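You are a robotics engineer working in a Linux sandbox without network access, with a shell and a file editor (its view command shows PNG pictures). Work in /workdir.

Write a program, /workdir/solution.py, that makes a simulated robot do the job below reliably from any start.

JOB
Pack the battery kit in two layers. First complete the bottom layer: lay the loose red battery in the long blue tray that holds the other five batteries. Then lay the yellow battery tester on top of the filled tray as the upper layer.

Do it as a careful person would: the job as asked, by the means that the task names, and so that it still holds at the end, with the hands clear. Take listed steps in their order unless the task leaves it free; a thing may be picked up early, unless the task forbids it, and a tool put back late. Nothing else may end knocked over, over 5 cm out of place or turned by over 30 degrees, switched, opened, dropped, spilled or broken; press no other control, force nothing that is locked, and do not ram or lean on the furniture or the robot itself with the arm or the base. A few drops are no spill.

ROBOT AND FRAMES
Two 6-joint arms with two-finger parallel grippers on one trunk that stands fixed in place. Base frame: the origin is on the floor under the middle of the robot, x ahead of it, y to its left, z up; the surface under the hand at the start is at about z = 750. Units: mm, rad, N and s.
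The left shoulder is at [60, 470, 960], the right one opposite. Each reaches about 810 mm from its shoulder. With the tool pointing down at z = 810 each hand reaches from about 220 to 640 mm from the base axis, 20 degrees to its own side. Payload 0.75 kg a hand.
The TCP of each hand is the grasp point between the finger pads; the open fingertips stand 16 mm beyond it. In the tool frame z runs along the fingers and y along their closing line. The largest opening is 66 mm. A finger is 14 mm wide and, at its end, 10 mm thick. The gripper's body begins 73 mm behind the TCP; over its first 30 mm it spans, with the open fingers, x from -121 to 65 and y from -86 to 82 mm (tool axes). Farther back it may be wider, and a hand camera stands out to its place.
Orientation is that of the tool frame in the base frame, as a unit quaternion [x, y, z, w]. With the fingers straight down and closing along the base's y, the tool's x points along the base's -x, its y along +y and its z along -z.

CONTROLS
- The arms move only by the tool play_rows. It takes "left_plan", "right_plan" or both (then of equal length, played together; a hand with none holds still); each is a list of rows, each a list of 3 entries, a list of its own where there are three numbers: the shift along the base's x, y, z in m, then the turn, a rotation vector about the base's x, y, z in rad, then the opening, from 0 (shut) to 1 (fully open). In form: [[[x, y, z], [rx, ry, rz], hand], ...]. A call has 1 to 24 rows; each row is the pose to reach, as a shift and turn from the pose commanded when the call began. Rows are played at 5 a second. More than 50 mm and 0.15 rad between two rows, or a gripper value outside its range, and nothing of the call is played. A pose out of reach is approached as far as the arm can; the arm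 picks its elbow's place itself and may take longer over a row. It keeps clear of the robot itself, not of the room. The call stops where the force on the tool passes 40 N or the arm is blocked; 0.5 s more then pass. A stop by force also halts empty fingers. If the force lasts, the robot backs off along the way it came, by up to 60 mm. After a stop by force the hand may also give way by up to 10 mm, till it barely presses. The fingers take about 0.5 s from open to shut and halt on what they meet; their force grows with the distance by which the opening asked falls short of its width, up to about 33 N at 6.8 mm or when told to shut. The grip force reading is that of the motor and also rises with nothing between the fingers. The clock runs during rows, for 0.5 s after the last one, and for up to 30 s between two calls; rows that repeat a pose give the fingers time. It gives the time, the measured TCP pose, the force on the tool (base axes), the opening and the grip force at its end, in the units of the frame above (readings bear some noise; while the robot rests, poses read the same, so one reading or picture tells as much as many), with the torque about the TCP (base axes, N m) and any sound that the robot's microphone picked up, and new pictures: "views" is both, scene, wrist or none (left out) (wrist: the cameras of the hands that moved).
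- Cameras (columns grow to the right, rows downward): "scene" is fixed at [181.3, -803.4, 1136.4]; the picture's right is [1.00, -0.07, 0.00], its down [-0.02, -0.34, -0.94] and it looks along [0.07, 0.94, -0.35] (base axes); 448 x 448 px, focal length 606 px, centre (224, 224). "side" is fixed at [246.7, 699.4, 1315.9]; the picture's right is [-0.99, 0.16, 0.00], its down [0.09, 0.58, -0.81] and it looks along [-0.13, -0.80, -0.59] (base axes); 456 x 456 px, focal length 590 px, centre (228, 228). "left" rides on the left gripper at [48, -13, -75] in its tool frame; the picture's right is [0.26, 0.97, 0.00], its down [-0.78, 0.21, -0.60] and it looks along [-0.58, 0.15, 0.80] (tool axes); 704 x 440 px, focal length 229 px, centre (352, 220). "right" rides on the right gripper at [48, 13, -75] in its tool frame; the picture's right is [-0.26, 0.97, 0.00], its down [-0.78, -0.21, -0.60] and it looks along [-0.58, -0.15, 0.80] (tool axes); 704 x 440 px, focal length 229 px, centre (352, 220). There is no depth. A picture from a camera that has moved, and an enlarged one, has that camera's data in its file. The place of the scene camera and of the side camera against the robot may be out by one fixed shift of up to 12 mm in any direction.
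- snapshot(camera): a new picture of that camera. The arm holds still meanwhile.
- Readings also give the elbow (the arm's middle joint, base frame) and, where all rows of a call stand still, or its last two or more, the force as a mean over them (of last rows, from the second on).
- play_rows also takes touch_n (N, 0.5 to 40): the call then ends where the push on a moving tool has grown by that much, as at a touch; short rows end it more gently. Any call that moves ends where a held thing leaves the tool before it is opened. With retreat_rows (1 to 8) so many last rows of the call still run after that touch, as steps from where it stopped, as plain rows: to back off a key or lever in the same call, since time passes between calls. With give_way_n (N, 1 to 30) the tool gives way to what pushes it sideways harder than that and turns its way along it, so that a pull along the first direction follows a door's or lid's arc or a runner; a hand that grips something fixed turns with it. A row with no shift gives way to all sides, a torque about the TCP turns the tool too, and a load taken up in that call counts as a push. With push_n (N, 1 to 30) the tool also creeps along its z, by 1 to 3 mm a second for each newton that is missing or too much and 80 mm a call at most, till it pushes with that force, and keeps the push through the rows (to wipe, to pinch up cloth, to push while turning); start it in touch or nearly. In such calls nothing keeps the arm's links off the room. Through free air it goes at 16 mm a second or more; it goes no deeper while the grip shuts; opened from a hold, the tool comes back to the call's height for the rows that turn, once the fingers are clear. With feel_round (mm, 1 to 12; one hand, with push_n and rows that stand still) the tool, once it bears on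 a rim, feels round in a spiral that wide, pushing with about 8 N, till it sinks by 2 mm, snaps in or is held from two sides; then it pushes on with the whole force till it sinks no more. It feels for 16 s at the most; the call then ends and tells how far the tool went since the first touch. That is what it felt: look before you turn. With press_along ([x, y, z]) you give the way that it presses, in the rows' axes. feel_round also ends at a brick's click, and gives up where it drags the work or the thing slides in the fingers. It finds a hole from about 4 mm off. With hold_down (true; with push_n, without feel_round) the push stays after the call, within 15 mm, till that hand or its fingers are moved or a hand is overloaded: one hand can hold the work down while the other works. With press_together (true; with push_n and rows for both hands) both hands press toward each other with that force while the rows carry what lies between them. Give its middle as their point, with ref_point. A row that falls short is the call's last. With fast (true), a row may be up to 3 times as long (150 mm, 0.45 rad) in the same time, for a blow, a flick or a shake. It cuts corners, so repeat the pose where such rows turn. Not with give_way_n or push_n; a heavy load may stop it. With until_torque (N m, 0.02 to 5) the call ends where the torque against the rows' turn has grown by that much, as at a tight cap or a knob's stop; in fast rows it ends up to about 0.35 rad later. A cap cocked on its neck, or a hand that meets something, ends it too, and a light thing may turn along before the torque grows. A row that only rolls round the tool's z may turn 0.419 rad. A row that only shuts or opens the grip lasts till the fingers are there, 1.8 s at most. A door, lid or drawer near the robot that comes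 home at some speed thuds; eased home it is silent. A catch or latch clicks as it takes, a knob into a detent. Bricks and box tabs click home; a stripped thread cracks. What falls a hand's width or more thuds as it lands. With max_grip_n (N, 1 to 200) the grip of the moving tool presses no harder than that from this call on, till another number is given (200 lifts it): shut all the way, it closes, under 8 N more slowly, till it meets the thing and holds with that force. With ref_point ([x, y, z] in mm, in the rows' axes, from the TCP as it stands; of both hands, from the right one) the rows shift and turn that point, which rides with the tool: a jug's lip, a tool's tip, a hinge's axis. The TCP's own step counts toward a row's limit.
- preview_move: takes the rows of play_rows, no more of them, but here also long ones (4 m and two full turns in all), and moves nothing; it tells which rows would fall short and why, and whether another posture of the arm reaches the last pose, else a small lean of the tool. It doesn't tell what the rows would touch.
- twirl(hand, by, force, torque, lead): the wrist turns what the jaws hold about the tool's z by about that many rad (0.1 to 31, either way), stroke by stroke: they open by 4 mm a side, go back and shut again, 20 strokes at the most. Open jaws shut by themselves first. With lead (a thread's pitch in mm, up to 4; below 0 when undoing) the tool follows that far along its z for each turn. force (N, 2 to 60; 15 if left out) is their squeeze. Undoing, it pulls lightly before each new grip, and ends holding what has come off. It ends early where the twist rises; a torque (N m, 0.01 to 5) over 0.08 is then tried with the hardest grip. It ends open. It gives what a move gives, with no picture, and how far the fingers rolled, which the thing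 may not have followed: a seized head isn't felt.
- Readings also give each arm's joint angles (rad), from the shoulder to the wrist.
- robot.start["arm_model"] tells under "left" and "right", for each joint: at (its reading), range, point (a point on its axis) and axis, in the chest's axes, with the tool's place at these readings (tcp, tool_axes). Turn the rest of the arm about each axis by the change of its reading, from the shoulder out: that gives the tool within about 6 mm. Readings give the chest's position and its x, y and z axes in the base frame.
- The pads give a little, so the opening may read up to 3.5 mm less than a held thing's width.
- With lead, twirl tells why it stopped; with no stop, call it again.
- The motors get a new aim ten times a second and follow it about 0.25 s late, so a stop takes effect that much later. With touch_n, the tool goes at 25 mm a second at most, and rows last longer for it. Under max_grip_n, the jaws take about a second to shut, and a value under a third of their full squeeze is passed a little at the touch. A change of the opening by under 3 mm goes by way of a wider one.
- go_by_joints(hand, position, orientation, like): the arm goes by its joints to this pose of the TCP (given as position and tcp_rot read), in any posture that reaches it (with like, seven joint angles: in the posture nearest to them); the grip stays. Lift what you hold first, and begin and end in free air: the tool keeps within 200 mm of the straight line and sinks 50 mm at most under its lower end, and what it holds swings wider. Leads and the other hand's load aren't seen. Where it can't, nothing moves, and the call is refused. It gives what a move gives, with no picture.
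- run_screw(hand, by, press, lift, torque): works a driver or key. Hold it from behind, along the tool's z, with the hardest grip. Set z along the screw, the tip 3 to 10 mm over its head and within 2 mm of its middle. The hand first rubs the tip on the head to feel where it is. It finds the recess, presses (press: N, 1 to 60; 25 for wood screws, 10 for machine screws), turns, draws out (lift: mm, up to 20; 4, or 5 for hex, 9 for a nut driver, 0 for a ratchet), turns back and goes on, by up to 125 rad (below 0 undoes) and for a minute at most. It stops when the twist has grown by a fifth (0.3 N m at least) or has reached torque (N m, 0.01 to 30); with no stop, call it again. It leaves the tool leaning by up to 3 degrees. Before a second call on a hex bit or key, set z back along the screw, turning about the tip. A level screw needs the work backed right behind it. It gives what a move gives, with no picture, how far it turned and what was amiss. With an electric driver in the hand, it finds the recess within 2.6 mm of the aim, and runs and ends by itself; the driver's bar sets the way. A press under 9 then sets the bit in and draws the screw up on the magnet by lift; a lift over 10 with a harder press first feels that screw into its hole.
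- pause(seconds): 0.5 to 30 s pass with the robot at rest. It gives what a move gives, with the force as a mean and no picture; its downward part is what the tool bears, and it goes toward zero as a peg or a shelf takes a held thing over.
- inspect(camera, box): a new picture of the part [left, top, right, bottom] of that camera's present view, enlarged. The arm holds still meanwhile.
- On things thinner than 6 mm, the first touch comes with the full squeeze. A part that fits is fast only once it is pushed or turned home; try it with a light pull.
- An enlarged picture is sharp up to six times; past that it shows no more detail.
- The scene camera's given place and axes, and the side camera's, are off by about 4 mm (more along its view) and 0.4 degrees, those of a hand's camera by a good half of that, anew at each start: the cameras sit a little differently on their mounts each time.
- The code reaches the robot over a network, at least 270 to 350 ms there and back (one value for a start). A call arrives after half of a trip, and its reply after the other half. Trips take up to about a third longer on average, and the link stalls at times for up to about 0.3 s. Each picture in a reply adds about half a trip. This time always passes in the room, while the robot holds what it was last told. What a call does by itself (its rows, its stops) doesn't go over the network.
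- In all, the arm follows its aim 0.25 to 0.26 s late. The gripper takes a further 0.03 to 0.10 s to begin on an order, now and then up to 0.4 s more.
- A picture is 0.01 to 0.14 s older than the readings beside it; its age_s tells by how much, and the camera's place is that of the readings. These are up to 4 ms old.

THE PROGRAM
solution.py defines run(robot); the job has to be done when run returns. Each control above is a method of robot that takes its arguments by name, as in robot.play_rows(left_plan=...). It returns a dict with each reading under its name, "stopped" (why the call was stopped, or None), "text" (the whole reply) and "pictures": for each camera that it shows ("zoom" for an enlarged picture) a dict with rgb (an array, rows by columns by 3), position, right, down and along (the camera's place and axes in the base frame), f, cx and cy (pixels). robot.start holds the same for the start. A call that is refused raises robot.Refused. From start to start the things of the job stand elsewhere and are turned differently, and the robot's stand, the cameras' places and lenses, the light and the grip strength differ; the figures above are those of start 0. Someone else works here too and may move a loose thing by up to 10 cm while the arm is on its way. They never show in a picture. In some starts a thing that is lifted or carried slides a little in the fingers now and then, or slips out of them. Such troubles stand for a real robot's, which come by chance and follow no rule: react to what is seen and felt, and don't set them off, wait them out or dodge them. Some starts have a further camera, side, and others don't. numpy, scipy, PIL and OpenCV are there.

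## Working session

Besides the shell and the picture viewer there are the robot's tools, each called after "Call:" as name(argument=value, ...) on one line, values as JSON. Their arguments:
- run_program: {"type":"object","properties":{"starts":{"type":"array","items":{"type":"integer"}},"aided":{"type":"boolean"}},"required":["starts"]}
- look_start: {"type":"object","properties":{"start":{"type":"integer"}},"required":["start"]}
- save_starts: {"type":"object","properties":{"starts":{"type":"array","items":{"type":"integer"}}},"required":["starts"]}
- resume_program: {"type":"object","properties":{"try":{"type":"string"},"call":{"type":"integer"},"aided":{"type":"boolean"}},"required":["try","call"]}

Start 0 reads:
time_s: 0.0
left_position: [345.4, 78.6, 969.1]
left_tcp_rot: [0.001, 1.0, 0.005, -0.004]
left_ft_force: [-0.2, -0.4, 0.3]
left_ft_torque: [0.02, 0.05, 0.0]
left_grip_width: 66.0
left_gripper_force: 0.0
left_joint angles: [0.941, 0.469, 0.0, 1.208, 0.002, 1.48, 0.939]
left_elbow: [173.7, 316.6, 1201.5]
right_position: [357.1, -217.6, 1042.1]
right_tcp_rot: [0.0, 1.0, -0.003, -0.005]
right_ft_force: [-0.8, 0.0, -1.0]
right_ft_torque: [0.03, -0.01, 0.0]
right_grip_width: 66.0
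right_gripper_force: 0.1
right_joint angles: [0.703, 0.11, 0.0, 1.492, 0.002, 1.55, 0.702]
right_elbow: [127.6, -409.5, 1251.9]
chest position: [-0.0, -0.1, 960.1]
chest axes: [[1.0, -0.0002, 0.0], [0.0002, 1.0, 0.0], [0.0, 0.0, 1.0]]
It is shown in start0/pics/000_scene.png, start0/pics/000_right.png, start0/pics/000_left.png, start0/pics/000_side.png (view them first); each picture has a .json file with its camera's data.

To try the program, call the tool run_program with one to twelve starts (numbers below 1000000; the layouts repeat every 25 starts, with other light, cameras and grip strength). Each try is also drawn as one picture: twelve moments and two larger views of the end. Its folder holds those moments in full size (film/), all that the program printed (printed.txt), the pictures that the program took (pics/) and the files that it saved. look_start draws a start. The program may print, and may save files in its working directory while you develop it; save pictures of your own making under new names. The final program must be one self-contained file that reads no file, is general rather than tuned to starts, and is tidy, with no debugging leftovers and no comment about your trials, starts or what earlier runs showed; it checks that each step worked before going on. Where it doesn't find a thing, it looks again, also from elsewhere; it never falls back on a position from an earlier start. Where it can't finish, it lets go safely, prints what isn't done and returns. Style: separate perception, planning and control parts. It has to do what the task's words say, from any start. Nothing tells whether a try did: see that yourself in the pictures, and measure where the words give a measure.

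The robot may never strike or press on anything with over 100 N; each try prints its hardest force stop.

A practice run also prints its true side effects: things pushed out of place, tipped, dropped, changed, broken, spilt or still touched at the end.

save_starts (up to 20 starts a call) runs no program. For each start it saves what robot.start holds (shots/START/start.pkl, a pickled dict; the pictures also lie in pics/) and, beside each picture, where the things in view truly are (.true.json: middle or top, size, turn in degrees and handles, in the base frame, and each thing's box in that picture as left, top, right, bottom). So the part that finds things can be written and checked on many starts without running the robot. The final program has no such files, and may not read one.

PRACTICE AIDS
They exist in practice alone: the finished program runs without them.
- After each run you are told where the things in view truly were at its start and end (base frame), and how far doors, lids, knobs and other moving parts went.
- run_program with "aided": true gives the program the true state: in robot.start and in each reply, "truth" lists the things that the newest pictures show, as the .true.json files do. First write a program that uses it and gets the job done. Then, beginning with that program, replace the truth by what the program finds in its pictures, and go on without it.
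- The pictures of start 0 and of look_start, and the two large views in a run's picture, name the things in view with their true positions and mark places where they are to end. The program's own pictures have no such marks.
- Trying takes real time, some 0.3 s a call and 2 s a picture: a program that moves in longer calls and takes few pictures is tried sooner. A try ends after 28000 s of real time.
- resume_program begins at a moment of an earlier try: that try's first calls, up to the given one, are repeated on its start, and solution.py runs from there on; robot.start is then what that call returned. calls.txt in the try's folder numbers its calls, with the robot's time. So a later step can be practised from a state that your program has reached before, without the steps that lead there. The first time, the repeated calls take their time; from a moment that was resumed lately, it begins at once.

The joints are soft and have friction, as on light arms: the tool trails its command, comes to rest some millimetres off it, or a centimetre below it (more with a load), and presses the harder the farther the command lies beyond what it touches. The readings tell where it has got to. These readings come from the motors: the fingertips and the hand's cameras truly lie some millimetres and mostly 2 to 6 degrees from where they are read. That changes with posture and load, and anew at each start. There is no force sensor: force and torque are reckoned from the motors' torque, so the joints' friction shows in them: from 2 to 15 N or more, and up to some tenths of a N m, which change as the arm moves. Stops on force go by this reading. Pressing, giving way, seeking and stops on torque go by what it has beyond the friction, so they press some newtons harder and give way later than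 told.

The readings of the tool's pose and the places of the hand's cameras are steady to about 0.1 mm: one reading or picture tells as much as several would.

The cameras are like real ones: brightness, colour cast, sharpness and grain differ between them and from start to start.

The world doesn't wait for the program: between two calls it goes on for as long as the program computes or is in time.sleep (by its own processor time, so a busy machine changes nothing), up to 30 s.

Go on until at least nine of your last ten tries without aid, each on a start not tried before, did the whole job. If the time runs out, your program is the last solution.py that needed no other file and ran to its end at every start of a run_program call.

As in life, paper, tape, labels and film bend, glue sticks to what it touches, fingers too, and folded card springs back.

```bash
cd /workdir; ls -laR . | head -50; cat start0/pics/*.json; nproc; free -g; python3 -V
```

```text
.:
total 16
drwxr-xr-x  4 agent agent 4096 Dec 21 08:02 .
drwxr-xr-x 22 root  root  4096 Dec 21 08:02 ..
drwxr-xr-x  2 agent agent 4096 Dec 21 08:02 pics
drwxr-xr-x  3 agent agent 4096 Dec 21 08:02 start0

./pics:
total 8
drwxr-xr-x 2 agent agent 4096 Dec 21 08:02 .
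drwxr-xr-x 4 agent agent 4096 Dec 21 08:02 ..

./start0:
total 12
drwxr-xr-x 3 agent agent 4096 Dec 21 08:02 .
drwxr-xr-x 4 agent agent 4096 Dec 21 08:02 ..
drwxr-xr-x 2 agent agent 4096 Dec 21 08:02 pics

./start0/pics:
total 1392
drwxr-xr-x 2 agent agent   4096 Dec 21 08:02 .
drwxr-xr-x 3 agent agent   4096 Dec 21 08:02 ..
-rw-r--r-- 1 agent agent    194 Jan  1  1970 000_left.json
-rw-r--r-- 1 agent agent 412877 Jan  1  1970 000_left.png
-rw-r--r-- 1 agent agent    198 Jan  1  1970 000_right.json
-rw-r--r-- 1 agent agent 396823 Jan  1  1970 000_right.png
-rw-r--r-- 1 agent agent    197 Jan  1  1970 000_scene.json
-rw-r--r-- 1 agent agent 311459 Jan  1  1970 000_scene.png
-rw-r--r-- 1 agent agent    196 Jan  1  1970 000_side.json
-rw-r--r-- 1 agent agent 270493 Jan  1  1970 000_side.png
{"position": [298.9, 64.6, 1044.8], "right": [-0.2547, 0.9669, 0.0134], "down": [0.7819, 0.1977, 0.5914], "along": [0.5692, 0.1611, -0.8063], "f": 229.3, "cx": 352.0, "cy": 220.0, "age_s": 0.02}{"position": [309.6, -204.9, 1117.7], "right": [0.2555, 0.9667, -0.0089], "down": [0.7816, -0.2011, 0.5905], "along": [0.5691, -0.1578, -0.807], "f": 229.3, "cx": 352.0, "cy": 220.0, "age_s": 0.053}{"position": [181.3, -803.4, 1136.4], "right": [0.9974, -0.0723, 0.0], "down": [-0.0249, -0.3442, -0.9386], "along": [0.0678, 0.9361, -0.3451], "f": 605.6, "cx": 224.0, "cy": 224.0, "age_s": 0.032}{"position": [246.7, 699.4, 1315.9], "right": [-0.9869, 0.1612, 0.0], "down": [0.0944, 0.5777, -0.8107], "along": [-0.1307, -0.8001, -0.5854], "f": 590.2, "cx": 228.0, "cy": 228.0, "age_s": 0.027}2
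               total        used        free      shared  buff/cache   available
Mem:               3           0           3           0           0           3
Swap:              0           0           0
Python 3.13.15
```

View /workdir/start0/pics/000_scene.png

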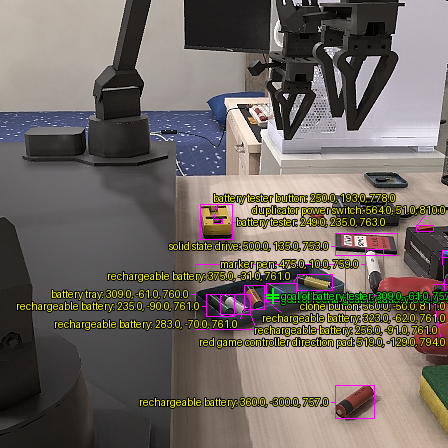

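View /workdir/start0/pics/000_right.png

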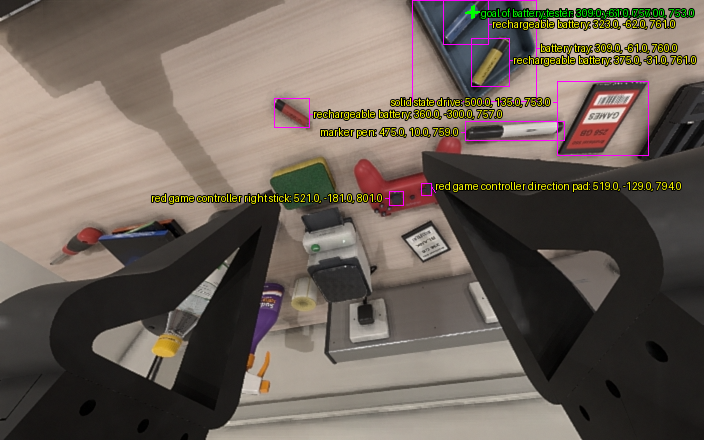

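View /workdir/start0/pics/000_left.png

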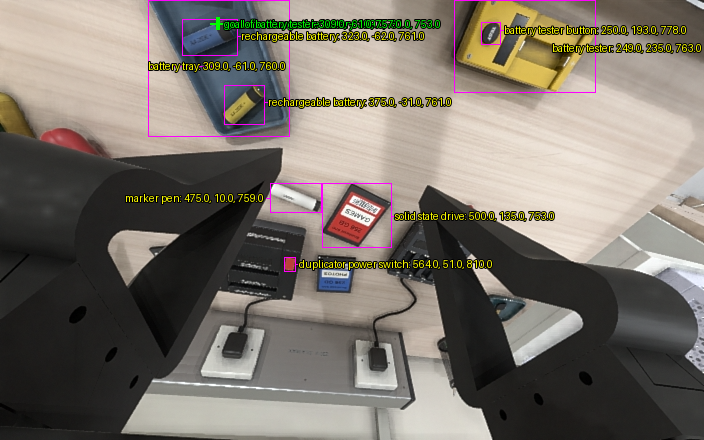

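View /workdir/start0/pics/000_side.png

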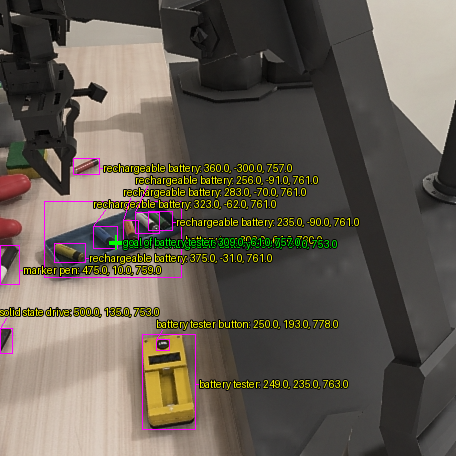

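Call:
save_starts(starts=[0,1,2,3,4,5,6,7,8,9,10,11,12,13,14,15,16,17,18,19])

```text
shots/0: start.pkl, pics/000_scene.true.json, pics/000_right.true.json, pics/000_left.true.json, pics/000_side.true.json
shots/1: start.pkl, pics/000_scene.true.json, pics/000_right.true.json, pics/000_left.true.json, pics/000_side.true.json
shots/2: start.pkl, pics/000_scene.true.json, pics/000_right.true.json, pics/000_left.true.json, pics/000_side.true.json
shots/3: start.pkl, pics/000_scene.true.json, pics/000_right.true.json, pics/000_left.true.json, pics/000_side.true.json
shots/4: start.pkl, pics/000_scene.true.json, pics/000_right.true.json, pics/000_left.true.json, pics/000_side.true.json
shots/5: start.pkl, pics/000_scene.true.json, pics/000_right.true.json, pics/000_left.true.json, pics/000_side.true.json
shots/6: start.pkl, pics/000_scene.true.json, pics/000_right.true.json, pics/000_left.true.json, pics/000_side.true.json
shots/7: start.pkl, pics/000_scene.true.json, pics/000_right.true.json, pics/000_left.true.json, pics/000_side.true.json
shots/8: start.pkl, pics/000_scene.true.json, pics/000_right.true.json, pics/000_left.true.json, pics/000_side.true.json
shots/9: start.pkl, pics/000_scene.true.json, pics/000_right.true.json, pics/000_left.true.json, pics/000_side.true.json
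shots/10: start.pkl, pics/000_scene.true.json, pics/000_right.true.json, pics/000_left.true.json, pics/000_side.true.json
shots/11: start.pkl, pics/000_scene.true.json, pics/000_right.true.json, pics/000_left.true.json, pics/000_side.true.json
shots/12: start.pkl, pics/000_scene.true.json, pics/000_right.true.json, pics/000_left.true.json, pics/000_side.true.json
shots/13: start.pkl, pics/000_scene.true.json, pics/000_right.true.json, pics/000_left.true.json, pics/000_side.true.json
shots/14: start.pkl, pics/000_scene.true.json, pics/000_right.true.json, pics/000_left.true.json, pics/000_side.true.json
shots/15: start.pkl, pics/000_scene.true.json, pics/000_right.true.json, pics/000_left.true.json, pics/000_side.true.json
shots/16: start.pkl, pics/000_scene.true.json, pics/000_right.true.json, pics/000_left.true.json, pics/000_side.true.json
shots/17: start.pkl, pics/000_scene.true.json, pics/000_right.true.json, pics/000_left.true.json, pics/000_side.true.json
shots/18: start.pkl, pics/000_scene.true.json, pics/000_right.true.json, pics/000_left.true.json, pics/000_side.true.json
shots/19: start.pkl, pics/000_scene.true.json, pics/000_right.true.json, pics/000_left.true.json, pics/000_side.true.json
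```

```bash
cd /workdir; ls -R shots/0; cat shots/0/pics/000_scene.true.json; echo; python3 -c "
import pickle
s=pickle.load(open('shots/0/start.pkl','rb'))
for k,v in s.items():
    if k=='pictures':
        for c,p in v.items(): print(c,{a:(b if a!='rgb' else b.shape) for a,b in p.items()})
    else: print(repr(k),v)
"; pip list 2>/dev/null
```

```text
shots/0:
pics
start.pkl

shots/0/pics:
000_left.json
000_left.png
000_left.true.json
000_right.json
000_right.png
000_right.true.json
000_scene.json
000_scene.png
000_scene.true.json
000_side.json
000_side.png
000_side.true.json
{"time_s": 0.0, "things": [{"name": "rechargeable battery", "centre": [360.0, -300.0, 757.0], "size": [14.0, 50.0, 14.0], "yaw": 130.0, "tilt": 0, "foot_top_z": [750.0, 764.0], "box": [335, 385, 374, 418]}, {"name": "battery tray", "top": [309.0, -61.0, 753.0], "size": [188.0, 74.0], "yaw": 26.0}, {"name": "battery tester", "centre": [249.0, 235.0, 763.0], "size": [50.0, 115.0, 27.0], "yaw": 1.0, "tilt": 0, "foot_top_z": [750.0, 777.0], "box": [200, 204, 232, 239]}, {"name": "battery tray", "centre": [309.0, -61.0, 760.0], "size": [200.0, 85.0, 20.0], "yaw": 26.0, "tilt": 0, "foot_top_z": [750.0, 770.0], "box": [195, 264, 345, 329]}, {"name": "rechargeable battery", "centre": [375.0, -31.0, 761.0], "size": [14.0, 50.0, 14.0], "yaw": 50.0, "tilt": 0, "foot_top_z": [754.0, 768.0], "box": [297, 274, 332, 290]}, {"name": "battery tester button", "centre": [250.0, 193.0, 778.0], "handles": [[250.0, 193.0, 780.0]], "moves": "slides", "axis": [0.0, 0.0, -1.0], "now": -0.0, "shut_open": [0.0, 2.0], "box": [213, 219, 222, 223]}, {"name": "rechargeable battery", "centre": [323.0, -62.0, 761.0], "size": [14.0, 50.0, 14.0], "yaw": 32.0, "tilt": 0, "foot_top_z": [754.0, 768.0], "box": [266, 283, 296, 301]},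 {"name": "marker pen", "centre": [475.0, 10.0, 759.0], "size": [135.0, 20.0, 18.0], "yaw": -102.0, "tilt": 0, "foot_top_z": [750.0, 768.0], "box": [365, 249, 383, 295]}, {"name": "rechargeable battery", "centre": [283.0, -70.0, 761.0], "size": [14.0, 50.0, 14.0], "yaw": 9.0, "tilt": 0, "foot_top_z": [754.0, 768.0], "box": [244, 285, 264, 309]}, {"name": "solid state drive", "centre": [500.0, 135.0, 753.0], "size": [70.0, 100.0, 7.0], "yaw": -104.0, "tilt": 0, "foot_top_z": [750.0, 757.0], "box": [335, 233, 397, 255]}, {"name": "duplicator power switch", "centre": [564.0, 51.0, 810.0], "handles": [[564.0, 51.0, 813.0]], "moves": "turns", "axis": [0.0, 1.0, 0.0], "pivot": [564.0, 51.0, 810.0], "now": -9.0, "shut_open": [-9.0, 9.0], "box": [416, 225, 433, 231]}, {"name": "rechargeable battery", "centre": [256.0, -91.0, 761.0], "size": [14.0, 50.0, 14.0], "yaw": 30.0, "tilt": 0, "foot_top_z": [754.0, 768.0], "box": [220, 294, 250, 314]}, {"name": "red game controller right stick", "centre": [521.0, -181.0, 801.0], "handles": [[521.0, -181.0, 802.0]], "moves": "turns", "axis": [0.0, 1.0, 0.0], "pivot": [518.0, -181.0, 785.0], "now": 0.0, "shut_open": [-22.0, 22.0]}, {"name": "rechargeable battery", "centre": [235.0, -90.0, 761.0], "size": [14.0, 50.0, 14.0], "yaw": 28.0, "tilt": 0, "foot_top_z": [754.0, 768.0], "box": [206, 294, 234, 316]}, {"name": "clone button", "centre": [560.0, -50.0, 811.0], "handles": [[560.0, -50.0, 812.0]], "moves": "slides", "axis": [0.0, 0.0, -1.0], "now": -0.0, "shut_open": [0.0, 2.0], "box": [442, 250, 448, 257]}, {"name": "red game controller direction pad", "centre": [519.0, -129.0, 794.0], "handles": [[520.0, -129.0, 796.0]], "moves": "slides", "axis": [-0.2, 0.0, -0.98], "now": -0.0, "shut_open": [0.0, 2.0], "box": [433, 284, 448, 296]}]}
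'stopped' None
'text' time_s: 0.0
left_position: [345.4, 78.6, 969.1]
left_tcp_rot: [0.001, 1.0, 0.005, -0.004]
left_ft_force: [-0.2, -0.4, 0.3]
left_ft_torque: [0.02, 0.05, 0.0]
left_grip_width: 66.0
left_gripper_force: 0.0
left_joint angles: [0.941, 0.469, 0.0, 1.208, 0.002, 1.48, 0.939]
left_elbow: [173.7, 316.6, 1201.5]
right_position: [357.1, -217.6, 1042.1]
right_tcp_rot: [0.0, 1.0, -0.003, -0.005]
right_ft_force: [-0.8, 0.0, -1.0]
right_ft_torque: [0.03, -0.01, 0.0]
right_grip_width: 66.0
right_gripper_force: 0.1
right_joint angles: [0.703, 0.11, 0.0, 1.492, 0.002, 1.55, 0.702]
right_elbow: [127.6, -409.5, 1251.9]
chest position: [-0.0, -0.1, 960.1]
chest axes: [[1.0, -0.0002, 0.0], [0.0002, 1.0, 0.0], [0.0, 0.0, 1.0]]
'time_s' 0.0
'left_position' [345.4, 78.6, 969.1]
'left_tcp_rot' [0.001, 1.0, 0.005, -0.004]
'left_ft_force' [-0.2, -0.4, 0.3]
'left_ft_torque' [0.02, 0.05, 0.0]
'left_grip_width' 66.0
'left_gripper_force' 0.0
'left_joint angles' [0.941, 0.469, 0.0, 1.208, 0.002, 1.48, 0.939]
'left_elbow' [173.7, 316.6, 1201.5]
'right_position' [357.1, -217.6, 1042.1]
'right_tcp_rot' [0.0, 1.0, -0.003, -0.005]
'right_ft_force' [-0.8, 0.0, -1.0]
'right_ft_torque' [0.03, -0.01, 0.0]
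'right_grip_width' 66.0
'right_gripper_force' 0.1
'right_joint angles' [0.703, 0.11, 0.0, 1.492, 0.002, 1.55, 0.702]
'right_elbow' [127.6, -409.5, 1251.9]
'chest position' [-0.0, -0.1, 960.1]
'chest axes' [[1.0, -0.0002, 0.0], [0.0002, 1.0, 0.0], [0.0, 0.0, 1.0]]
scene {'position': array([ 181.3, -803.4, 1136.4]), 'right': array([ 0.9974, -0.0723,  0.    ]), 'down': array([-0.0249, -0.3442, -0.9386]), 'along': array([ 0.0678,  0.9361, -0.3451]), 'f': 605.6, 'cx': 224.0, 'cy': 224.0, 'age_s': 0.032, 'rgb': (448, 448, 3)}
right {'position': array([ 309.6, -204.9, 1117.7]), 'right': array([ 0.2555,  0.9667, -0.0089]), 'down': array([ 0.7816, -0.2011,  0.5905]), 'along': array([ 0.5691, -0.1578, -0.807 ]), 'f': 229.3, 'cx': 352.0, 'cy': 220.0, 'age_s': 0.053, 'rgb': (440, 704, 3)}
left {'position': array([ 298.9,   64.6, 1044.8]), 'right': array([-0.2547,  0.9669,  0.0134]), 'down': array([0.7819, 0.1977, 0.5914]), 'along': array([ 0.5692,  0.1611, -0.8063]), 'f': 229.3, 'cx': 352.0, 'cy': 220.0, 'age_s': 0.02, 'rgb': (440, 704, 3)}
side {'position': array([ 246.7,  699.4, 1315.9]), 'right': array([-0.9869,  0.1612,  0.    ]), 'down': array([ 0.0944,  0.5777, -0.8107]), 'along': array([-0.1307, -0.8001, -0.5854]), 'f': 590.2, 'cx': 228.0, 'cy': 228.0, 'age_s': 0.027, 'rgb': (456, 456, 3)}
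'arm_model' {'left': {'at': [0.94021, 0.46932, 0.0, 1.20759, 0.0014, 1.47952, 0.93846], 'range': [[-3.05433, 3.05433], [-1.81514, 1.22173], [0.0, 0.0], [0.03491, 3.10669], [-3.05433, 3.05433], [-1.8326, 2.19911], [-3.05433, 3.05433]], 'point': [[60.0, 470.0, -48.0], [60.0, 470.0, 0.0], [60.0, 470.0, 0.0], [171.3, 317.5, 240.6], [288.6, 156.9, 219.5], [347.2, 76.6, 208.9], [346.1, 77.7, 104.1]], 'axis': [[0.0, 0.0, -1.0], [0.8077, 0.5896, 0.0], [0.0, 0.0, 0.0], [0.8077, 0.5896, 0.0], [-0.5863, 0.8032, 0.1059], [0.8076, 0.5897, -0.0014], [0.0099, -0.0112, 0.9999]], 'slides': [False, False, False, False, False, False, False], 'tcp': [345.3, 78.8, 9.1], 'tool_axes': [[-1.0, 0.0009, 0.0091], [0.001, 0.9999, 0.0112], [-0.0091, 0.0112, -0.9999]]}, 'right': {'at': [0.70337, 0.11065, 0.0, 1.49243, 0.00122, 1.5502, 0.70162], 'range': [[-3.05433, 3.05433], [-1.81514, 1.22173], [0.0, 0.0], [0.03491, 3.10669], [-3.05433, 3.05433], [-1.8326, 2.19911], [-3.05433, 3.05433]], 'point': [[60.0, -470.0, -48.1], [60.0, -470.0, 0.0], [60.0, -470.0, 0.0], [130.4, -410.3, 291.6], [282.8, -281.0, 285.1], [359.1, -216.3, 281.9], [358.0, -217.0, 177.2]], 'axis': [[0.0, 0.0, 1.0], [-0.6468, 0.7626, 0.0], [0.0, 0.0, 0.0], [-0.6468, 0.7626, 0.0], [0.7622, 0.6465, -0.0323], [-0.6468, 0.7627, 0.0013], [-0.0097, -0.0066, -0.9999]], 'slides': [False, False, False, False, False, False, False], 'tcp': [357.2, -217.7, 82.2], 'tool_axes': [[-1.0, -0.0009, 0.0089], [-0.001, 1.0, -0.0066], [-0.0089, -0.0066, -0.9999]]}}
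```

```bash
cd /workdir; python3 -c "
import pickle,json,glob,os
import numpy as np, cv2, scipy
print(np.__version__,cv2.__version__,scipy.__version__)
for s in range(20):
    st=pickle.load(open(f'shots/{s}/start.pkl','rb'))
    th={}
    for f in glob.glob(f'shots/{s}/pics/*.true.json'):
        for t in json.load(open(f))['things']:
            if 'centre' in t: th[(t['name'],tuple(t['centre']))]=t
    print('START',s,list(st['pictures']),st['left_position'],st['right_position'],st['chest position'], st['pictures']['scene']['position'], st['pictures']['scene']['f'],st['pictures']['left']['f'])
    for k,t in sorted(th.items()):
        if 'battery' in k[0]: print('   ',k,t.get('size'),t.get('yaw'),t.get('foot_top_z'))
"
cat > mont.py <<'E'
import pickle,sys,numpy as np,cv2
def mont(ims,cols):
    h=max(i.shape[0] for i in ims);w=max(i.shape[1] for i in ims)
    rows=(len(ims)+cols-1)//cols
    M=np.zeros((rows*h,cols*w,3),np.uint8)
    for k,i in enumerate(ims):
        M[k//cols*h:k//cols*h+i.shape[0],k%cols*w:k%cols*w+i.shape[1]]=i
    return M
if __name__=='__main__':
  for cam,cols,n in (('scene',4,12),('left',3,9),('right',3,9),('side',4,12)):
    ims=[]
    for s in range(20):
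        st=pickle.load(open(f'shots/{s}/start.pkl','rb'))
        if cam in st['pictures']:
            i=st['pictures'][cam]['rgb'][...,::-1].copy()
            cv2.putText(i,str(s),(5,25),0,0.9,(0,255,0),2); ims.append(i)
    for k in range(0,len(ims),n):
        cv2.imwrite(f'pics/m_{cam}_{k//n}.png',mont(ims[k:k+n],cols))
E
python3 mont.py; ls pics
```

```text
2.3.5 4.12.0 1.16.1
START 0 ['scene', 'right', 'left', 'side'] [345.4, 78.6, 969.1] [357.1, -217.6, 1042.1] [-0.0, -0.1, 960.1] [ 181.3 -803.4 1136.4] 605.6 229.3
    ('battery tester', (249.0, 235.0, 763.0)) [50.0, 115.0, 27.0] 1.0 [750.0, 777.0]
    ('battery tester button', (250.0, 193.0, 778.0)) None None None
    ('battery tray', (309.0, -61.0, 760.0)) [200.0, 85.0, 20.0] 26.0 [750.0, 770.0]
    ('rechargeable battery', (235.0, -90.0, 761.0)) [14.0, 50.0, 14.0] 28.0 [754.0, 768.0]
    ('rechargeable battery', (256.0, -91.0, 761.0)) [14.0, 50.0, 14.0] 30.0 [754.0, 768.0]
    ('rechargeable battery', (283.0, -70.0, 761.0)) [14.0, 50.0, 14.0] 9.0 [754.0, 768.0]
    ('rechargeable battery', (323.0, -62.0, 761.0)) [14.0, 50.0, 14.0] 32.0 [754.0, 768.0]
    ('rechargeable battery', (360.0, -300.0, 757.0)) [14.0, 50.0, 14.0] 130.0 [750.0, 764.0]
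    ('rechargeable battery', (375.0, -31.0, 761.0)) [14.0, 50.0, 14.0] 50.0 [754.0, 768.0]
START 1 ['scene', 'right', 'left', 'side'] [352.4, 32.9, 1006.0] [447.8, -290.8, 950.2] [0.0, 0.1, 960.1] [ 280.5 -822.1 1093.7] 529.1 229.3
    ('battery tester', (396.0, 136.0, 763.0)) [50.0, 115.0, 27.0] -56.0 [750.0, 777.0]
    ('battery tester button', (361.0, 112.0, 778.0)) None None None
    ('battery tray', (327.0, -68.0, 760.0)) [200.0, 85.0, 20.0] 37.0 [750.0, 770.0]
    ('rechargeable battery', (309.0, -337.0, 757.0)) [14.0, 50.0, 14.0] -16.0 [750.0, 764.0]
    ('rechargeable battery', (386.0, -26.0, 761.0)) [14.0, 50.0, 14.0] 61.0 [754.0, 768.0]
START 2 ['scene', 'right', 'left', 'side'] [361.6, 209.6, 971.6] [374.1, -185.7, 953.5] [-0.2, -0.1, 959.9] [ 845.1  454.8 1042.9] 600.5 229.3
    ('battery tester', (374.0, 198.0, 763.0)) [50.0, 115.0, 27.0] -63.0 [750.0, 777.0]
    ('battery tester button', (337.0, 179.0, 778.0)) None None None
    ('battery tray', (347.0, 52.0, 760.0)) [200.0, 85.0, 20.0] 24.0 [750.0, 770.0]
    ('rechargeable battery', (269.0, -253.0, 757.0)) [14.0, 50.0, 14.0] -41.0 [750.0, 764.0]
    ('rechargeable battery', (293.0, 24.0, 761.0)) [14.0, 50.0, 14.0] 28.0 [754.0, 768.0]
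    ('rechargeable battery', (321.0, 44.0, 761.0)) [14.0, 50.0, 14.0] 7.0 [754.0, 768.0]
    ('rechargeable battery', (361.0, 51.0, 761.0)) [14.0, 50.0, 14.0] 30.0 [754.0, 768.0]
    ('rechargeable battery', (414.0, 80.0, 761.0)) [14.0, 50.0, 14.0] 48.0 [754.0, 768.0]
START 3 ['scene', 'right', 'left', 'side'] [405.8, 102.1, 964.5] [392.7, -272.5, 951.9] [0.1, 0.1, 960.1] [ 180.1 -750.6 1160.1] 614.9 229.3
    ('battery tester', (253.0, 118.0, 763.0)) [50.0, 115.0, 27.0] -117.0 [750.0, 777.0]
    ('battery tray', (340.0, -103.0, 760.0)) [200.0, 85.0, 20.0] -104.0 [750.0, 770.0]
    ('rechargeable battery', (222.0, -169.0, 757.0)) [14.0, 50.0, 14.0] -179.0 [750.0, 764.0]
    ('rechargeable battery', (321.0, -174.0, 761.0)) [14.0, 50.0, 14.0] -80.0 [754.0, 768.0]
START 4 ['scene', 'right', 'left', 'side'] [281.7, 70.3, 1046.0] [359.8, -213.6, 989.9] [-0.1, -0.0, 960.0] [ 840.   425.2 1041.4] 498.9 229.3
    ('battery tester', (337.0, 215.0, 763.0)) [50.0, 115.0, 27.0] 113.0 [750.0, 777.0]
    ('battery tester button', (376.0, 231.0, 778.0)) None None None
    ('battery tray', (285.0, -3.0, 760.0)) [200.0, 85.0, 20.0] 74.0 [750.0, 770.0]
    ('rechargeable battery', (257.0, -77.0, 761.0)) [14.0, 50.0, 14.0] 76.0 [754.0, 768.0]
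    ('rechargeable battery', (271.0, -63.0, 761.0)) [14.0, 50.0, 14.0] 78.0 [754.0, 768.0]
    ('rechargeable battery', (274.0, -28.0, 761.0)) [14.0, 50.0, 14.0] 57.0 [754.0, 768.0]
    ('rechargeable battery', (295.0, 7.0, 761.0)) [14.0, 50.0, 14.0] 80.0 [754.0, 768.0]
    ('rechargeable battery', (307.0, 66.0, 761.0)) [14.0, 50.0, 14.0] 98.0 [754.0, 768.0]
    ('rechargeable battery', (323.0, -265.0, 757.0)) [14.0, 50.0, 14.0] 118.0 [750.0, 764.0]
START 5 ['scene', 'right', 'left', 'side'] [328.7, 133.5, 1058.1] [321.0, -149.5, 1012.0] [-0.0, 0.0, 960.0] [ 168.3  775.4 1100.4] 615.4 229.3
    ('battery tester', (390.0, 237.0, 763.0)) [50.0, 115.0, 27.0] -21.0 [750.0, 777.0]
    ('battery tester button', (375.0, 198.0, 778.0)) None None None
    ('battery tray', (357.0, -6.0, 760.0)) [200.0, 85.0, 20.0] 51.0 [750.0, 770.0]
    ('rechargeable battery', (303.0, -64.0, 761.0)) [14.0, 50.0, 14.0] 53.0 [754.0, 768.0]
    ('rechargeable battery', (322.0, -56.0, 761.0)) [14.0, 50.0, 14.0] 55.0 [754.0, 768.0]
    ('rechargeable battery', (338.0, -25.0, 761.0)) [14.0, 50.0, 14.0] 34.0 [754.0, 768.0]
    ('rechargeable battery', (370.0, -1.0, 761.0)) [14.0, 50.0, 14.0] 57.0 [754.0, 768.0]
    ('rechargeable battery', (385.0, -246.0, 757.0)) [14.0, 50.0, 14.0] 77.0 [750.0, 764.0]
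    ('rechargeable battery', (404.0, 50.0, 761.0)) [14.0, 50.0, 14.0] 75.0 [754.0, 768.0]
START 6 ['scene', 'right', 'left', 'side'] [396.3, 134.2, 964.1] [439.1, -311.1, 1034.1] [0.1, 0.0, 960.0] [ 888.3  389.6 1179. ] 472.5 229.3
    ('battery charger', (640.0, 180.0, 763.0)) [112.0, 110.0, 27.0] -96.0 [750.0, 777.0]
    ('battery tester', (468.0, 178.0, 763.0)) [50.0, 115.0, 27.0] 176.0 [750.0, 777.0]
    ('battery tester button', (471.0, 220.0, 778.0)) None None None
    ('battery tray', (387.0, -47.0, 760.0)) [200.0, 85.0, 20.0] 38.0 [750.0, 770.0]
    ('rechargeable battery', (321.0, -91.0, 761.0)) [14.0, 50.0, 14.0] 40.0 [754.0, 768.0]
    ('rechargeable battery', (342.0, -88.0, 761.0)) [14.0, 50.0, 14.0] 42.0 [754.0, 768.0]
    ('rechargeable battery', (364.0, -61.0, 761.0)) [14.0, 50.0, 14.0] 21.0 [754.0, 768.0]
    ('rechargeable battery', (401.0, -45.0, 761.0)) [14.0, 50.0, 14.0] 44.0 [754.0, 768.0]
    ('rechargeable battery', (433.0, -251.0, 757.0)) [14.0, 50.0, 14.0] -159.0 [750.0, 764.0]
    ('rechargeable battery', (445.0, -3.0, 761.0)) [14.0, 50.0, 14.0] 62.0 [754.0, 768.0]
START 7 ['scene', 'right', 'left', 'side'] [339.5, 101.3, 1012.6] [386.8, -256.8, 1032.6] [0.1, -0.0, 960.0] [ 226.2  728.3 1048. ] 615.4 229.3
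    ('battery tester', (381.0, 204.0, 763.0)) [50.0, 115.0, 27.0] -54.0 [750.0, 777.0]
    ('battery tester button', (347.0, 179.0, 778.0)) None None None
    ('battery tray', (430.0, -96.0, 760.0)) [200.0, 85.0, 20.0] 83.0 [750.0, 770.0]
    ('rechargeable battery', (333.0, -267.0, 757.0)) [14.0, 50.0, 14.0] -150.0 [750.0, 764.0]
    ('rechargeable battery', (414.0, -174.0, 761.0)) [14.0, 50.0, 14.0] 85.0 [754.0, 768.0]
    ('rechargeable battery', (424.0, -122.0, 761.0)) [14.0, 50.0, 14.0] 66.0 [754.0, 768.0]
    ('rechargeable battery', (426.0, -157.0, 761.0)) [14.0, 50.0, 14.0] 87.0 [754.0, 768.0]
    ('rechargeable battery', (438.0, -85.0, 761.0)) [14.0, 50.0, 14.0] 89.0 [754.0, 768.0]
    ('rechargeable battery', (441.0, -24.0, 761.0)) [14.0, 50.0, 14.0] 107.0 [754.0, 768.0]
START 8 ['scene', 'right', 'left', 'side'] [350.7, 47.7, 970.4] [447.1, -364.6, 1049.3] [0.2, 0.0, 960.0] [ 367.1  720.7 1039.2] 594.8 229.3
    ('battery tester', (348.0, 166.0, 763.0)) [50.0, 115.0, 27.0] -46.0 [750.0, 777.0]
    ('battery tester button', (318.0, 137.0, 778.0)) None None None
    ('battery tray', (428.0, -123.0, 760.0)) [200.0, 85.0, 20.0] -88.0 [750.0, 770.0]
    ('rechargeable battery', (347.0, -309.0, 757.0)) [14.0, 50.0, 14.0] 164.0 [750.0, 764.0]
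    ('rechargeable battery', (422.0, -135.0, 761.0)) [14.0, 50.0, 14.0] -82.0 [754.0, 768.0]
    ('rechargeable battery', (422.0, -62.0, 761.0)) [14.0, 50.0, 14.0] -84.0 [754.0, 768.0]
    ('rechargeable battery', (429.0, -196.0, 761.0)) [14.0, 50.0, 14.0] -64.0 [754.0, 768.0]
    ('rechargeable battery', (430.0, -96.0, 761.0)) [14.0, 50.0, 14.0] -105.0 [754.0, 768.0]
    ('rechargeable battery', (431.0, -44.0, 761.0)) [14.0, 50.0, 14.0] -86.0 [754.0, 768.0]
START 9 ['scene', 'right', 'left', 'side'] [351.2, 46.9, 1018.8] [385.8, -292.9, 962.5] [-0.0, 0.1, 960.0] [ 796.1  475.8 1136.6] 424.1 229.3
    ('battery tester', (359.0, 236.0, 763.0)) [50.0, 115.0, 27.0] 146.0 [750.0, 777.0]
    ('battery tray', (377.0, -104.0, 760.0)) [200.0, 85.0, 20.0] 90.0 [750.0, 770.0]
    ('rechargeable battery', (263.0, -306.0, 757.0)) [14.0, 50.0, 14.0] 144.0 [750.0, 764.0]
    ('rechargeable battery', (371.0, -183.0, 761.0)) [14.0, 50.0, 14.0] 92.0 [754.0, 768.0]
    ('rechargeable battery', (374.0, -131.0, 761.0)) [14.0, 50.0, 14.0] 73.0 [754.0, 768.0]
    ('rechargeable battery', (378.0, -31.0, 761.0)) [14.0, 50.0, 14.0] 114.0 [754.0, 768.0]
    ('rechargeable battery', (381.0, -165.0, 761.0)) [14.0, 50.0, 14.0] 94.0 [754.0, 768.0]
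    ('rechargeable battery', (384.0, -92.0, 761.0)) [14.0, 50.0, 14.0] 96.0 [754.0, 768.0]
START 10 ['scene', 'right', 'left', 'side'] [333.6, 119.3, 1046.3] [346.8, -234.6, 1058.6] [0.0, -0.2, 960.0] [ 204.9 -752.6 1039.7] 505.6 229.3
    ('battery tester', (294.0, 267.0, 763.0)) [50.0, 115.0, 27.0] -179.0 [750.0, 777.0]
    ('battery tester button', (293.0, 309.0, 778.0)) None None None
    ('battery tray', (385.0, -92.0, 760.0)) [200.0, 85.0, 20.0] 112.0 [750.0, 770.0]
    ('rechargeable battery', (297.0, -246.0, 757.0)) [14.0, 50.0, 14.0] 68.0 [750.0, 764.0]
    ('rechargeable battery', (359.0, -24.0, 761.0)) [14.0, 50.0, 14.0] 136.0 [754.0, 768.0]
    ('rechargeable battery', (387.0, -78.0, 761.0)) [14.0, 50.0, 14.0] 118.0 [754.0, 768.0]
    ('rechargeable battery', (392.0, -118.0, 761.0)) [14.0, 50.0, 14.0] 95.0 [754.0, 768.0]
    ('rechargeable battery', (409.0, -168.0, 761.0)) [14.0, 50.0, 14.0] 114.0 [754.0, 768.0]
    ('rechargeable battery', (411.0, -147.0, 761.0)) [14.0, 50.0, 14.0] 116.0 [754.0, 768.0]
START 11 ['scene', 'right', 'left', 'side'] [282.9, 64.6, 1053.5] [358.1, -216.2, 987.7] [0.1, -0.2, 960.0] [ 614.5  646.6 1196.3] 497.8 229.3
    ('battery tester', (311.0, 209.0, 763.0)) [50.0, 115.0, 27.0] 1.0 [750.0, 777.0]
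    ('battery tester button', (312.0, 167.0, 778.0)) None None None
    ('battery tray', (353.0, -30.0, 760.0)) [200.0, 85.0, 20.0] -81.0 [750.0, 770.0]
    ('rechargeable battery', (339.0, 30.0, 761.0)) [14.0, 50.0, 14.0] -77.0 [754.0, 768.0]
    ('rechargeable battery', (346.0, 49.0, 761.0)) [14.0, 50.0, 14.0] -79.0 [754.0, 768.0]
    ('rechargeable battery', (348.0, -43.0, 761.0)) [14.0, 50.0, 14.0] -75.0 [754.0, 768.0]
    ('rechargeable battery', (352.0, -3.0, 761.0)) [14.0, 50.0, 14.0] -98.0 [754.0, 768.0]
    ('rechargeable battery', (363.0, -102.0, 761.0)) [14.0, 50.0, 14.0] -57.0 [754.0, 768.0]
    ('rechargeable battery', (410.0, -255.0, 757.0)) [14.0, 50.0, 14.0] -120.0 [750.0, 764.0]
START 12 ['scene', 'right', 'left', 'side'] [290.4, 3.7, 1056.0] [383.7, -302.9, 975.1] [0.1, 0.1, 960.1] [ 678.1  505.4 1219.8] 466.2 229.3
    ('battery tester', (328.0, 139.0, 763.0)) [50.0, 115.0, 27.0] 147.0 [750.0, 777.0]
    ('battery tester button', (351.0, 174.0, 778.0)) None None None
    ('battery tray', (312.0, -106.0, 760.0)) [200.0, 85.0, 20.0] -85.0 [750.0, 770.0]
    ('rechargeable battery', (302.0, -46.0, 761.0)) [14.0, 50.0, 14.0] -81.0 [754.0, 768.0]
    ('rechargeable battery', (306.0, -119.0, 761.0)) [14.0, 50.0, 14.0] -79.0 [754.0, 768.0]
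    ('rechargeable battery', (311.0, -27.0, 761.0)) [14.0, 50.0, 14.0] -83.0 [754.0, 768.0]
    ('rechargeable battery', (313.0, -79.0, 761.0)) [14.0, 50.0, 14.0] -102.0 [754.0, 768.0]
    ('rechargeable battery', (317.0, -179.0, 761.0)) [14.0, 50.0, 14.0] -61.0 [754.0, 768.0]
    ('rechargeable battery', (349.0, -342.0, 757.0)) [14.0, 50.0, 14.0] -28.0 [750.0, 764.0]
START 13 ['scene', 'right', 'left', 'side'] [401.8, 115.3, 968.9] [432.4, -319.3, 1026.4] [0.1, -0.2, 960.2] [ 137.6  651.8 1170.7] 603.5 229.3
    ('battery tester', (416.0, 183.0, 763.0)) [50.0, 115.0, 27.0] 132.0 [750.0, 777.0]
    ('battery tester button', (447.0, 211.0, 778.0)) None None None
    ('battery tray', (382.0, -87.0, 760.0)) [200.0, 85.0, 20.0] 86.0 [750.0, 770.0]
    ('rechargeable battery', (370.0, -165.0, 761.0)) [14.0, 50.0, 14.0] 88.0 [754.0, 768.0]
    ('rechargeable battery', (377.0, -114.0, 761.0)) [14.0, 50.0, 14.0] 69.0 [754.0, 768.0]
    ('rechargeable battery', (381.0, -148.0, 761.0)) [14.0, 50.0, 14.0] 90.0 [754.0, 768.0]
    ('rechargeable battery', (389.0, -14.0, 761.0)) [14.0, 50.0, 14.0] 110.0 [754.0, 768.0]
    ('rechargeable battery', (390.0, -76.0, 761.0)) [14.0, 50.0, 14.0] 92.0 [754.0, 768.0]
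    ('rechargeable battery', (480.0, -195.0, 757.0)) [14.0, 50.0, 14.0] 66.0 [750.0, 764.0]
START 14 ['scene', 'right', 'left', 'side'] [341.4, 93.0, 1017.3] [390.1, -150.0, 968.7] [-0.0, -0.1, 959.9] [ 166.7  812.2 1099.7] 615.4 229.3
    ('battery tester', (268.0, 266.0, 763.0)) [50.0, 115.0, 27.0] 111.0 [750.0, 777.0]
    ('battery tester button', (307.0, 281.0, 778.0)) None None None
    ('battery tray', (322.0, -37.0, 760.0)) [200.0, 85.0, 20.0] 75.0 [750.0, 770.0]
    ('rechargeable battery', (295.0, -112.0, 761.0)) [14.0, 50.0, 14.0] 77.0 [754.0, 768.0]
    ('rechargeable battery', (310.0, -97.0, 761.0)) [14.0, 50.0, 14.0] 79.0 [754.0, 768.0]
    ('rechargeable battery', (312.0, -62.0, 761.0)) [14.0, 50.0, 14.0] 58.0 [754.0, 768.0]
    ('rechargeable battery', (332.0, -27.0, 761.0)) [14.0, 50.0, 14.0] 81.0 [754.0, 768.0]
    ('rechargeable battery', (343.0, 33.0, 761.0)) [14.0, 50.0, 14.0] 99.0 [754.0, 768.0]
    ('rechargeable battery', (389.0, -226.0, 757.0)) [14.0, 50.0, 14.0] 177.0 [750.0, 764.0]
START 15 ['scene', 'right', 'left', 'side'] [400.6, 119.9, 960.6] [376.9, -181.2, 1000.3] [-0.0, 0.0, 960.0] [ 356.8 -715.4 1051.3] 573.6 229.3
    ('battery charger', (590.0, 230.0, 763.0)) [112.0, 110.0, 27.0] -96.0 [750.0, 777.0]
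    ('battery tester', (408.0, 140.0, 763.0)) [50.0, 115.0, 27.0] -179.0 [750.0, 777.0]
    ('battery tester button', (408.0, 182.0, 778.0)) None None None
    ('battery tray', (303.0, 6.0, 760.0)) [200.0, 85.0, 20.0] -102.0 [750.0, 770.0]
    ('rechargeable battery', (286.0, -65.0, 761.0)) [14.0, 50.0, 14.0] -78.0 [754.0, 768.0]
    ('rechargeable battery', (294.0, -4.0, 761.0)) [14.0, 50.0, 14.0] -96.0 [754.0, 768.0]
    ('rechargeable battery', (302.0, -216.0, 757.0)) [14.0, 50.0, 14.0] -91.0 [750.0, 764.0]
    ('rechargeable battery', (312.0, 32.0, 761.0)) [14.0, 50.0, 14.0] -119.0 [754.0, 768.0]
    ('rechargeable battery', (312.0, 66.0, 761.0)) [14.0, 50.0, 14.0] -98.0 [754.0, 768.0]
    ('rechargeable battery', (326.0, 82.0, 761.0)) [14.0, 50.0, 14.0] -100.0 [754.0, 768.0]
START 16 ['scene', 'right', 'left', 'side'] [396.5, 132.7, 967.7] [325.4, -139.5, 1029.6] [0.0, -0.1, 959.9] [ 670.6  682.8 1210.5] 545.2 229.3
    ('battery charger', (590.0, 280.0, 763.0)) [112.0, 110.0, 27.0] -96.0 [750.0, 777.0]
    ('battery tester', (433.0, 275.0, 763.0)) [50.0, 115.0, 27.0] -175.0 [750.0, 777.0]
    ('battery tester button', (430.0, 317.0, 778.0)) None None None
    ('battery tray', (409.0, -33.0, 760.0)) [200.0, 85.0, 20.0] -72.0 [750.0, 770.0]
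    ('rechargeable battery', (386.0, 24.0, 761.0)) [14.0, 50.0, 14.0] -68.0 [754.0, 768.0]
    ('rechargeable battery', (390.0, 44.0, 761.0)) [14.0, 50.0, 14.0] -70.0 [754.0, 768.0]
    ('rechargeable battery', (404.0, -6.0, 761.0)) [14.0, 50.0, 14.0] -89.0 [754.0, 768.0]
    ('rechargeable battery', (406.0, -47.0, 761.0)) [14.0, 50.0, 14.0] -66.0 [754.0, 768.0]
    ('rechargeable battery', (425.0, -279.0, 757.0)) [14.0, 50.0, 14.0] -31.0 [750.0, 764.0]
    ('rechargeable battery', (430.0, -103.0, 761.0)) [14.0, 50.0, 14.0] -48.0 [754.0, 768.0]
START 17 ['scene', 'right', 'left', 'side'] [375.0, 184.5, 972.8] [320.2, -151.3, 1032.3] [0.0, 0.1, 960.0] [ 228.2 -850.9 1029.2] 615.4 229.3
    ('battery charger', (590.0, 230.0, 763.0)) [112.0, 110.0, 27.0] -96.0 [750.0, 777.0]
    ('battery tester', (325.0, 221.0, 763.0)) [50.0, 115.0, 27.0] -40.0 [750.0, 777.0]
    ('battery tester button', (298.0, 189.0, 778.0)) None None None
    ('battery tray', (317.0, 43.0, 760.0)) [200.0, 85.0, 20.0] 131.0 [750.0, 770.0]
    ('rechargeable battery', (271.0, 99.0, 761.0)) [14.0, 50.0, 14.0] 155.0 [754.0, 768.0]
    ('rechargeable battery', (314.0, 56.0, 761.0)) [14.0, 50.0, 14.0] 137.0 [754.0, 768.0]
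    ('rechargeable battery', (332.0, 20.0, 761.0)) [14.0, 50.0, 14.0] 114.0 [754.0, 768.0]
    ('rechargeable battery', (360.0, -1.0, 761.0)) [14.0, 50.0, 14.0] 135.0 [754.0, 768.0]
    ('rechargeable battery', (364.0, -21.0, 761.0)) [14.0, 50.0, 14.0] 133.0 [754.0, 768.0]
    ('rechargeable battery', (388.0, -326.0, 757.0)) [14.0, 50.0, 14.0] -31.0 [750.0, 764.0]
START 18 ['scene', 'right', 'left', 'side'] [334.0, 116.9, 1007.2] [378.3, -177.4, 951.7] [0.0, 0.2, 959.9] [ 204.7 -711.  1036.3] 566.0 229.3
    ('battery tester', (309.0, 266.0, 763.0)) [50.0, 115.0, 27.0] 123.0 [750.0, 777.0]
    ('battery tray', (305.0, -92.0, 760.0)) [200.0, 85.0, 20.0] -166.0 [750.0, 770.0]
    ('rechargeable battery', (225.0, -198.0, 757.0)) [14.0, 50.0, 14.0] -146.0 [750.0, 764.0]
    ('rechargeable battery', (292.0, -88.0, 761.0)) [14.0, 50.0, 14.0] -160.0 [754.0, 768.0]
    ('rechargeable battery', (332.0, -89.0, 761.0)) [14.0, 50.0, 14.0] 177.0 [754.0, 768.0]
    ('rechargeable battery', (363.0, -74.0, 761.0)) [14.0, 50.0, 14.0] -162.0 [754.0, 768.0]
    ('rechargeable battery', (383.0, -79.0, 761.0)) [14.0, 50.0, 14.0] -164.0 [754.0, 768.0]
START 19 ['scene', 'right', 'left', 'side'] [343.6, 84.5, 1024.3] [449.7, -261.2, 970.0] [0.0, 0.0, 960.1] [ 467.2 -734.1 1176.4] 545.0 229.3
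    ('battery tester', (249.0, 181.0, 763.0)) [50.0, 115.0, 27.0] 136.0 [750.0, 777.0]
    ('battery tray', (335.0, -76.0, 760.0)) [200.0, 85.0, 20.0] 60.0 [750.0, 770.0]
    ('rechargeable battery', (399.0, -263.0, 757.0)) [14.0, 50.0, 14.0] -21.0 [750.0, 764.0]
m_left_0.png
m_left_1.png
m_left_2.png
m_right_0.png
m_right_1.png
m_right_2.png
m_scene_0.png
m_scene_1.png
m_side_0.png
m_side_1.png
```

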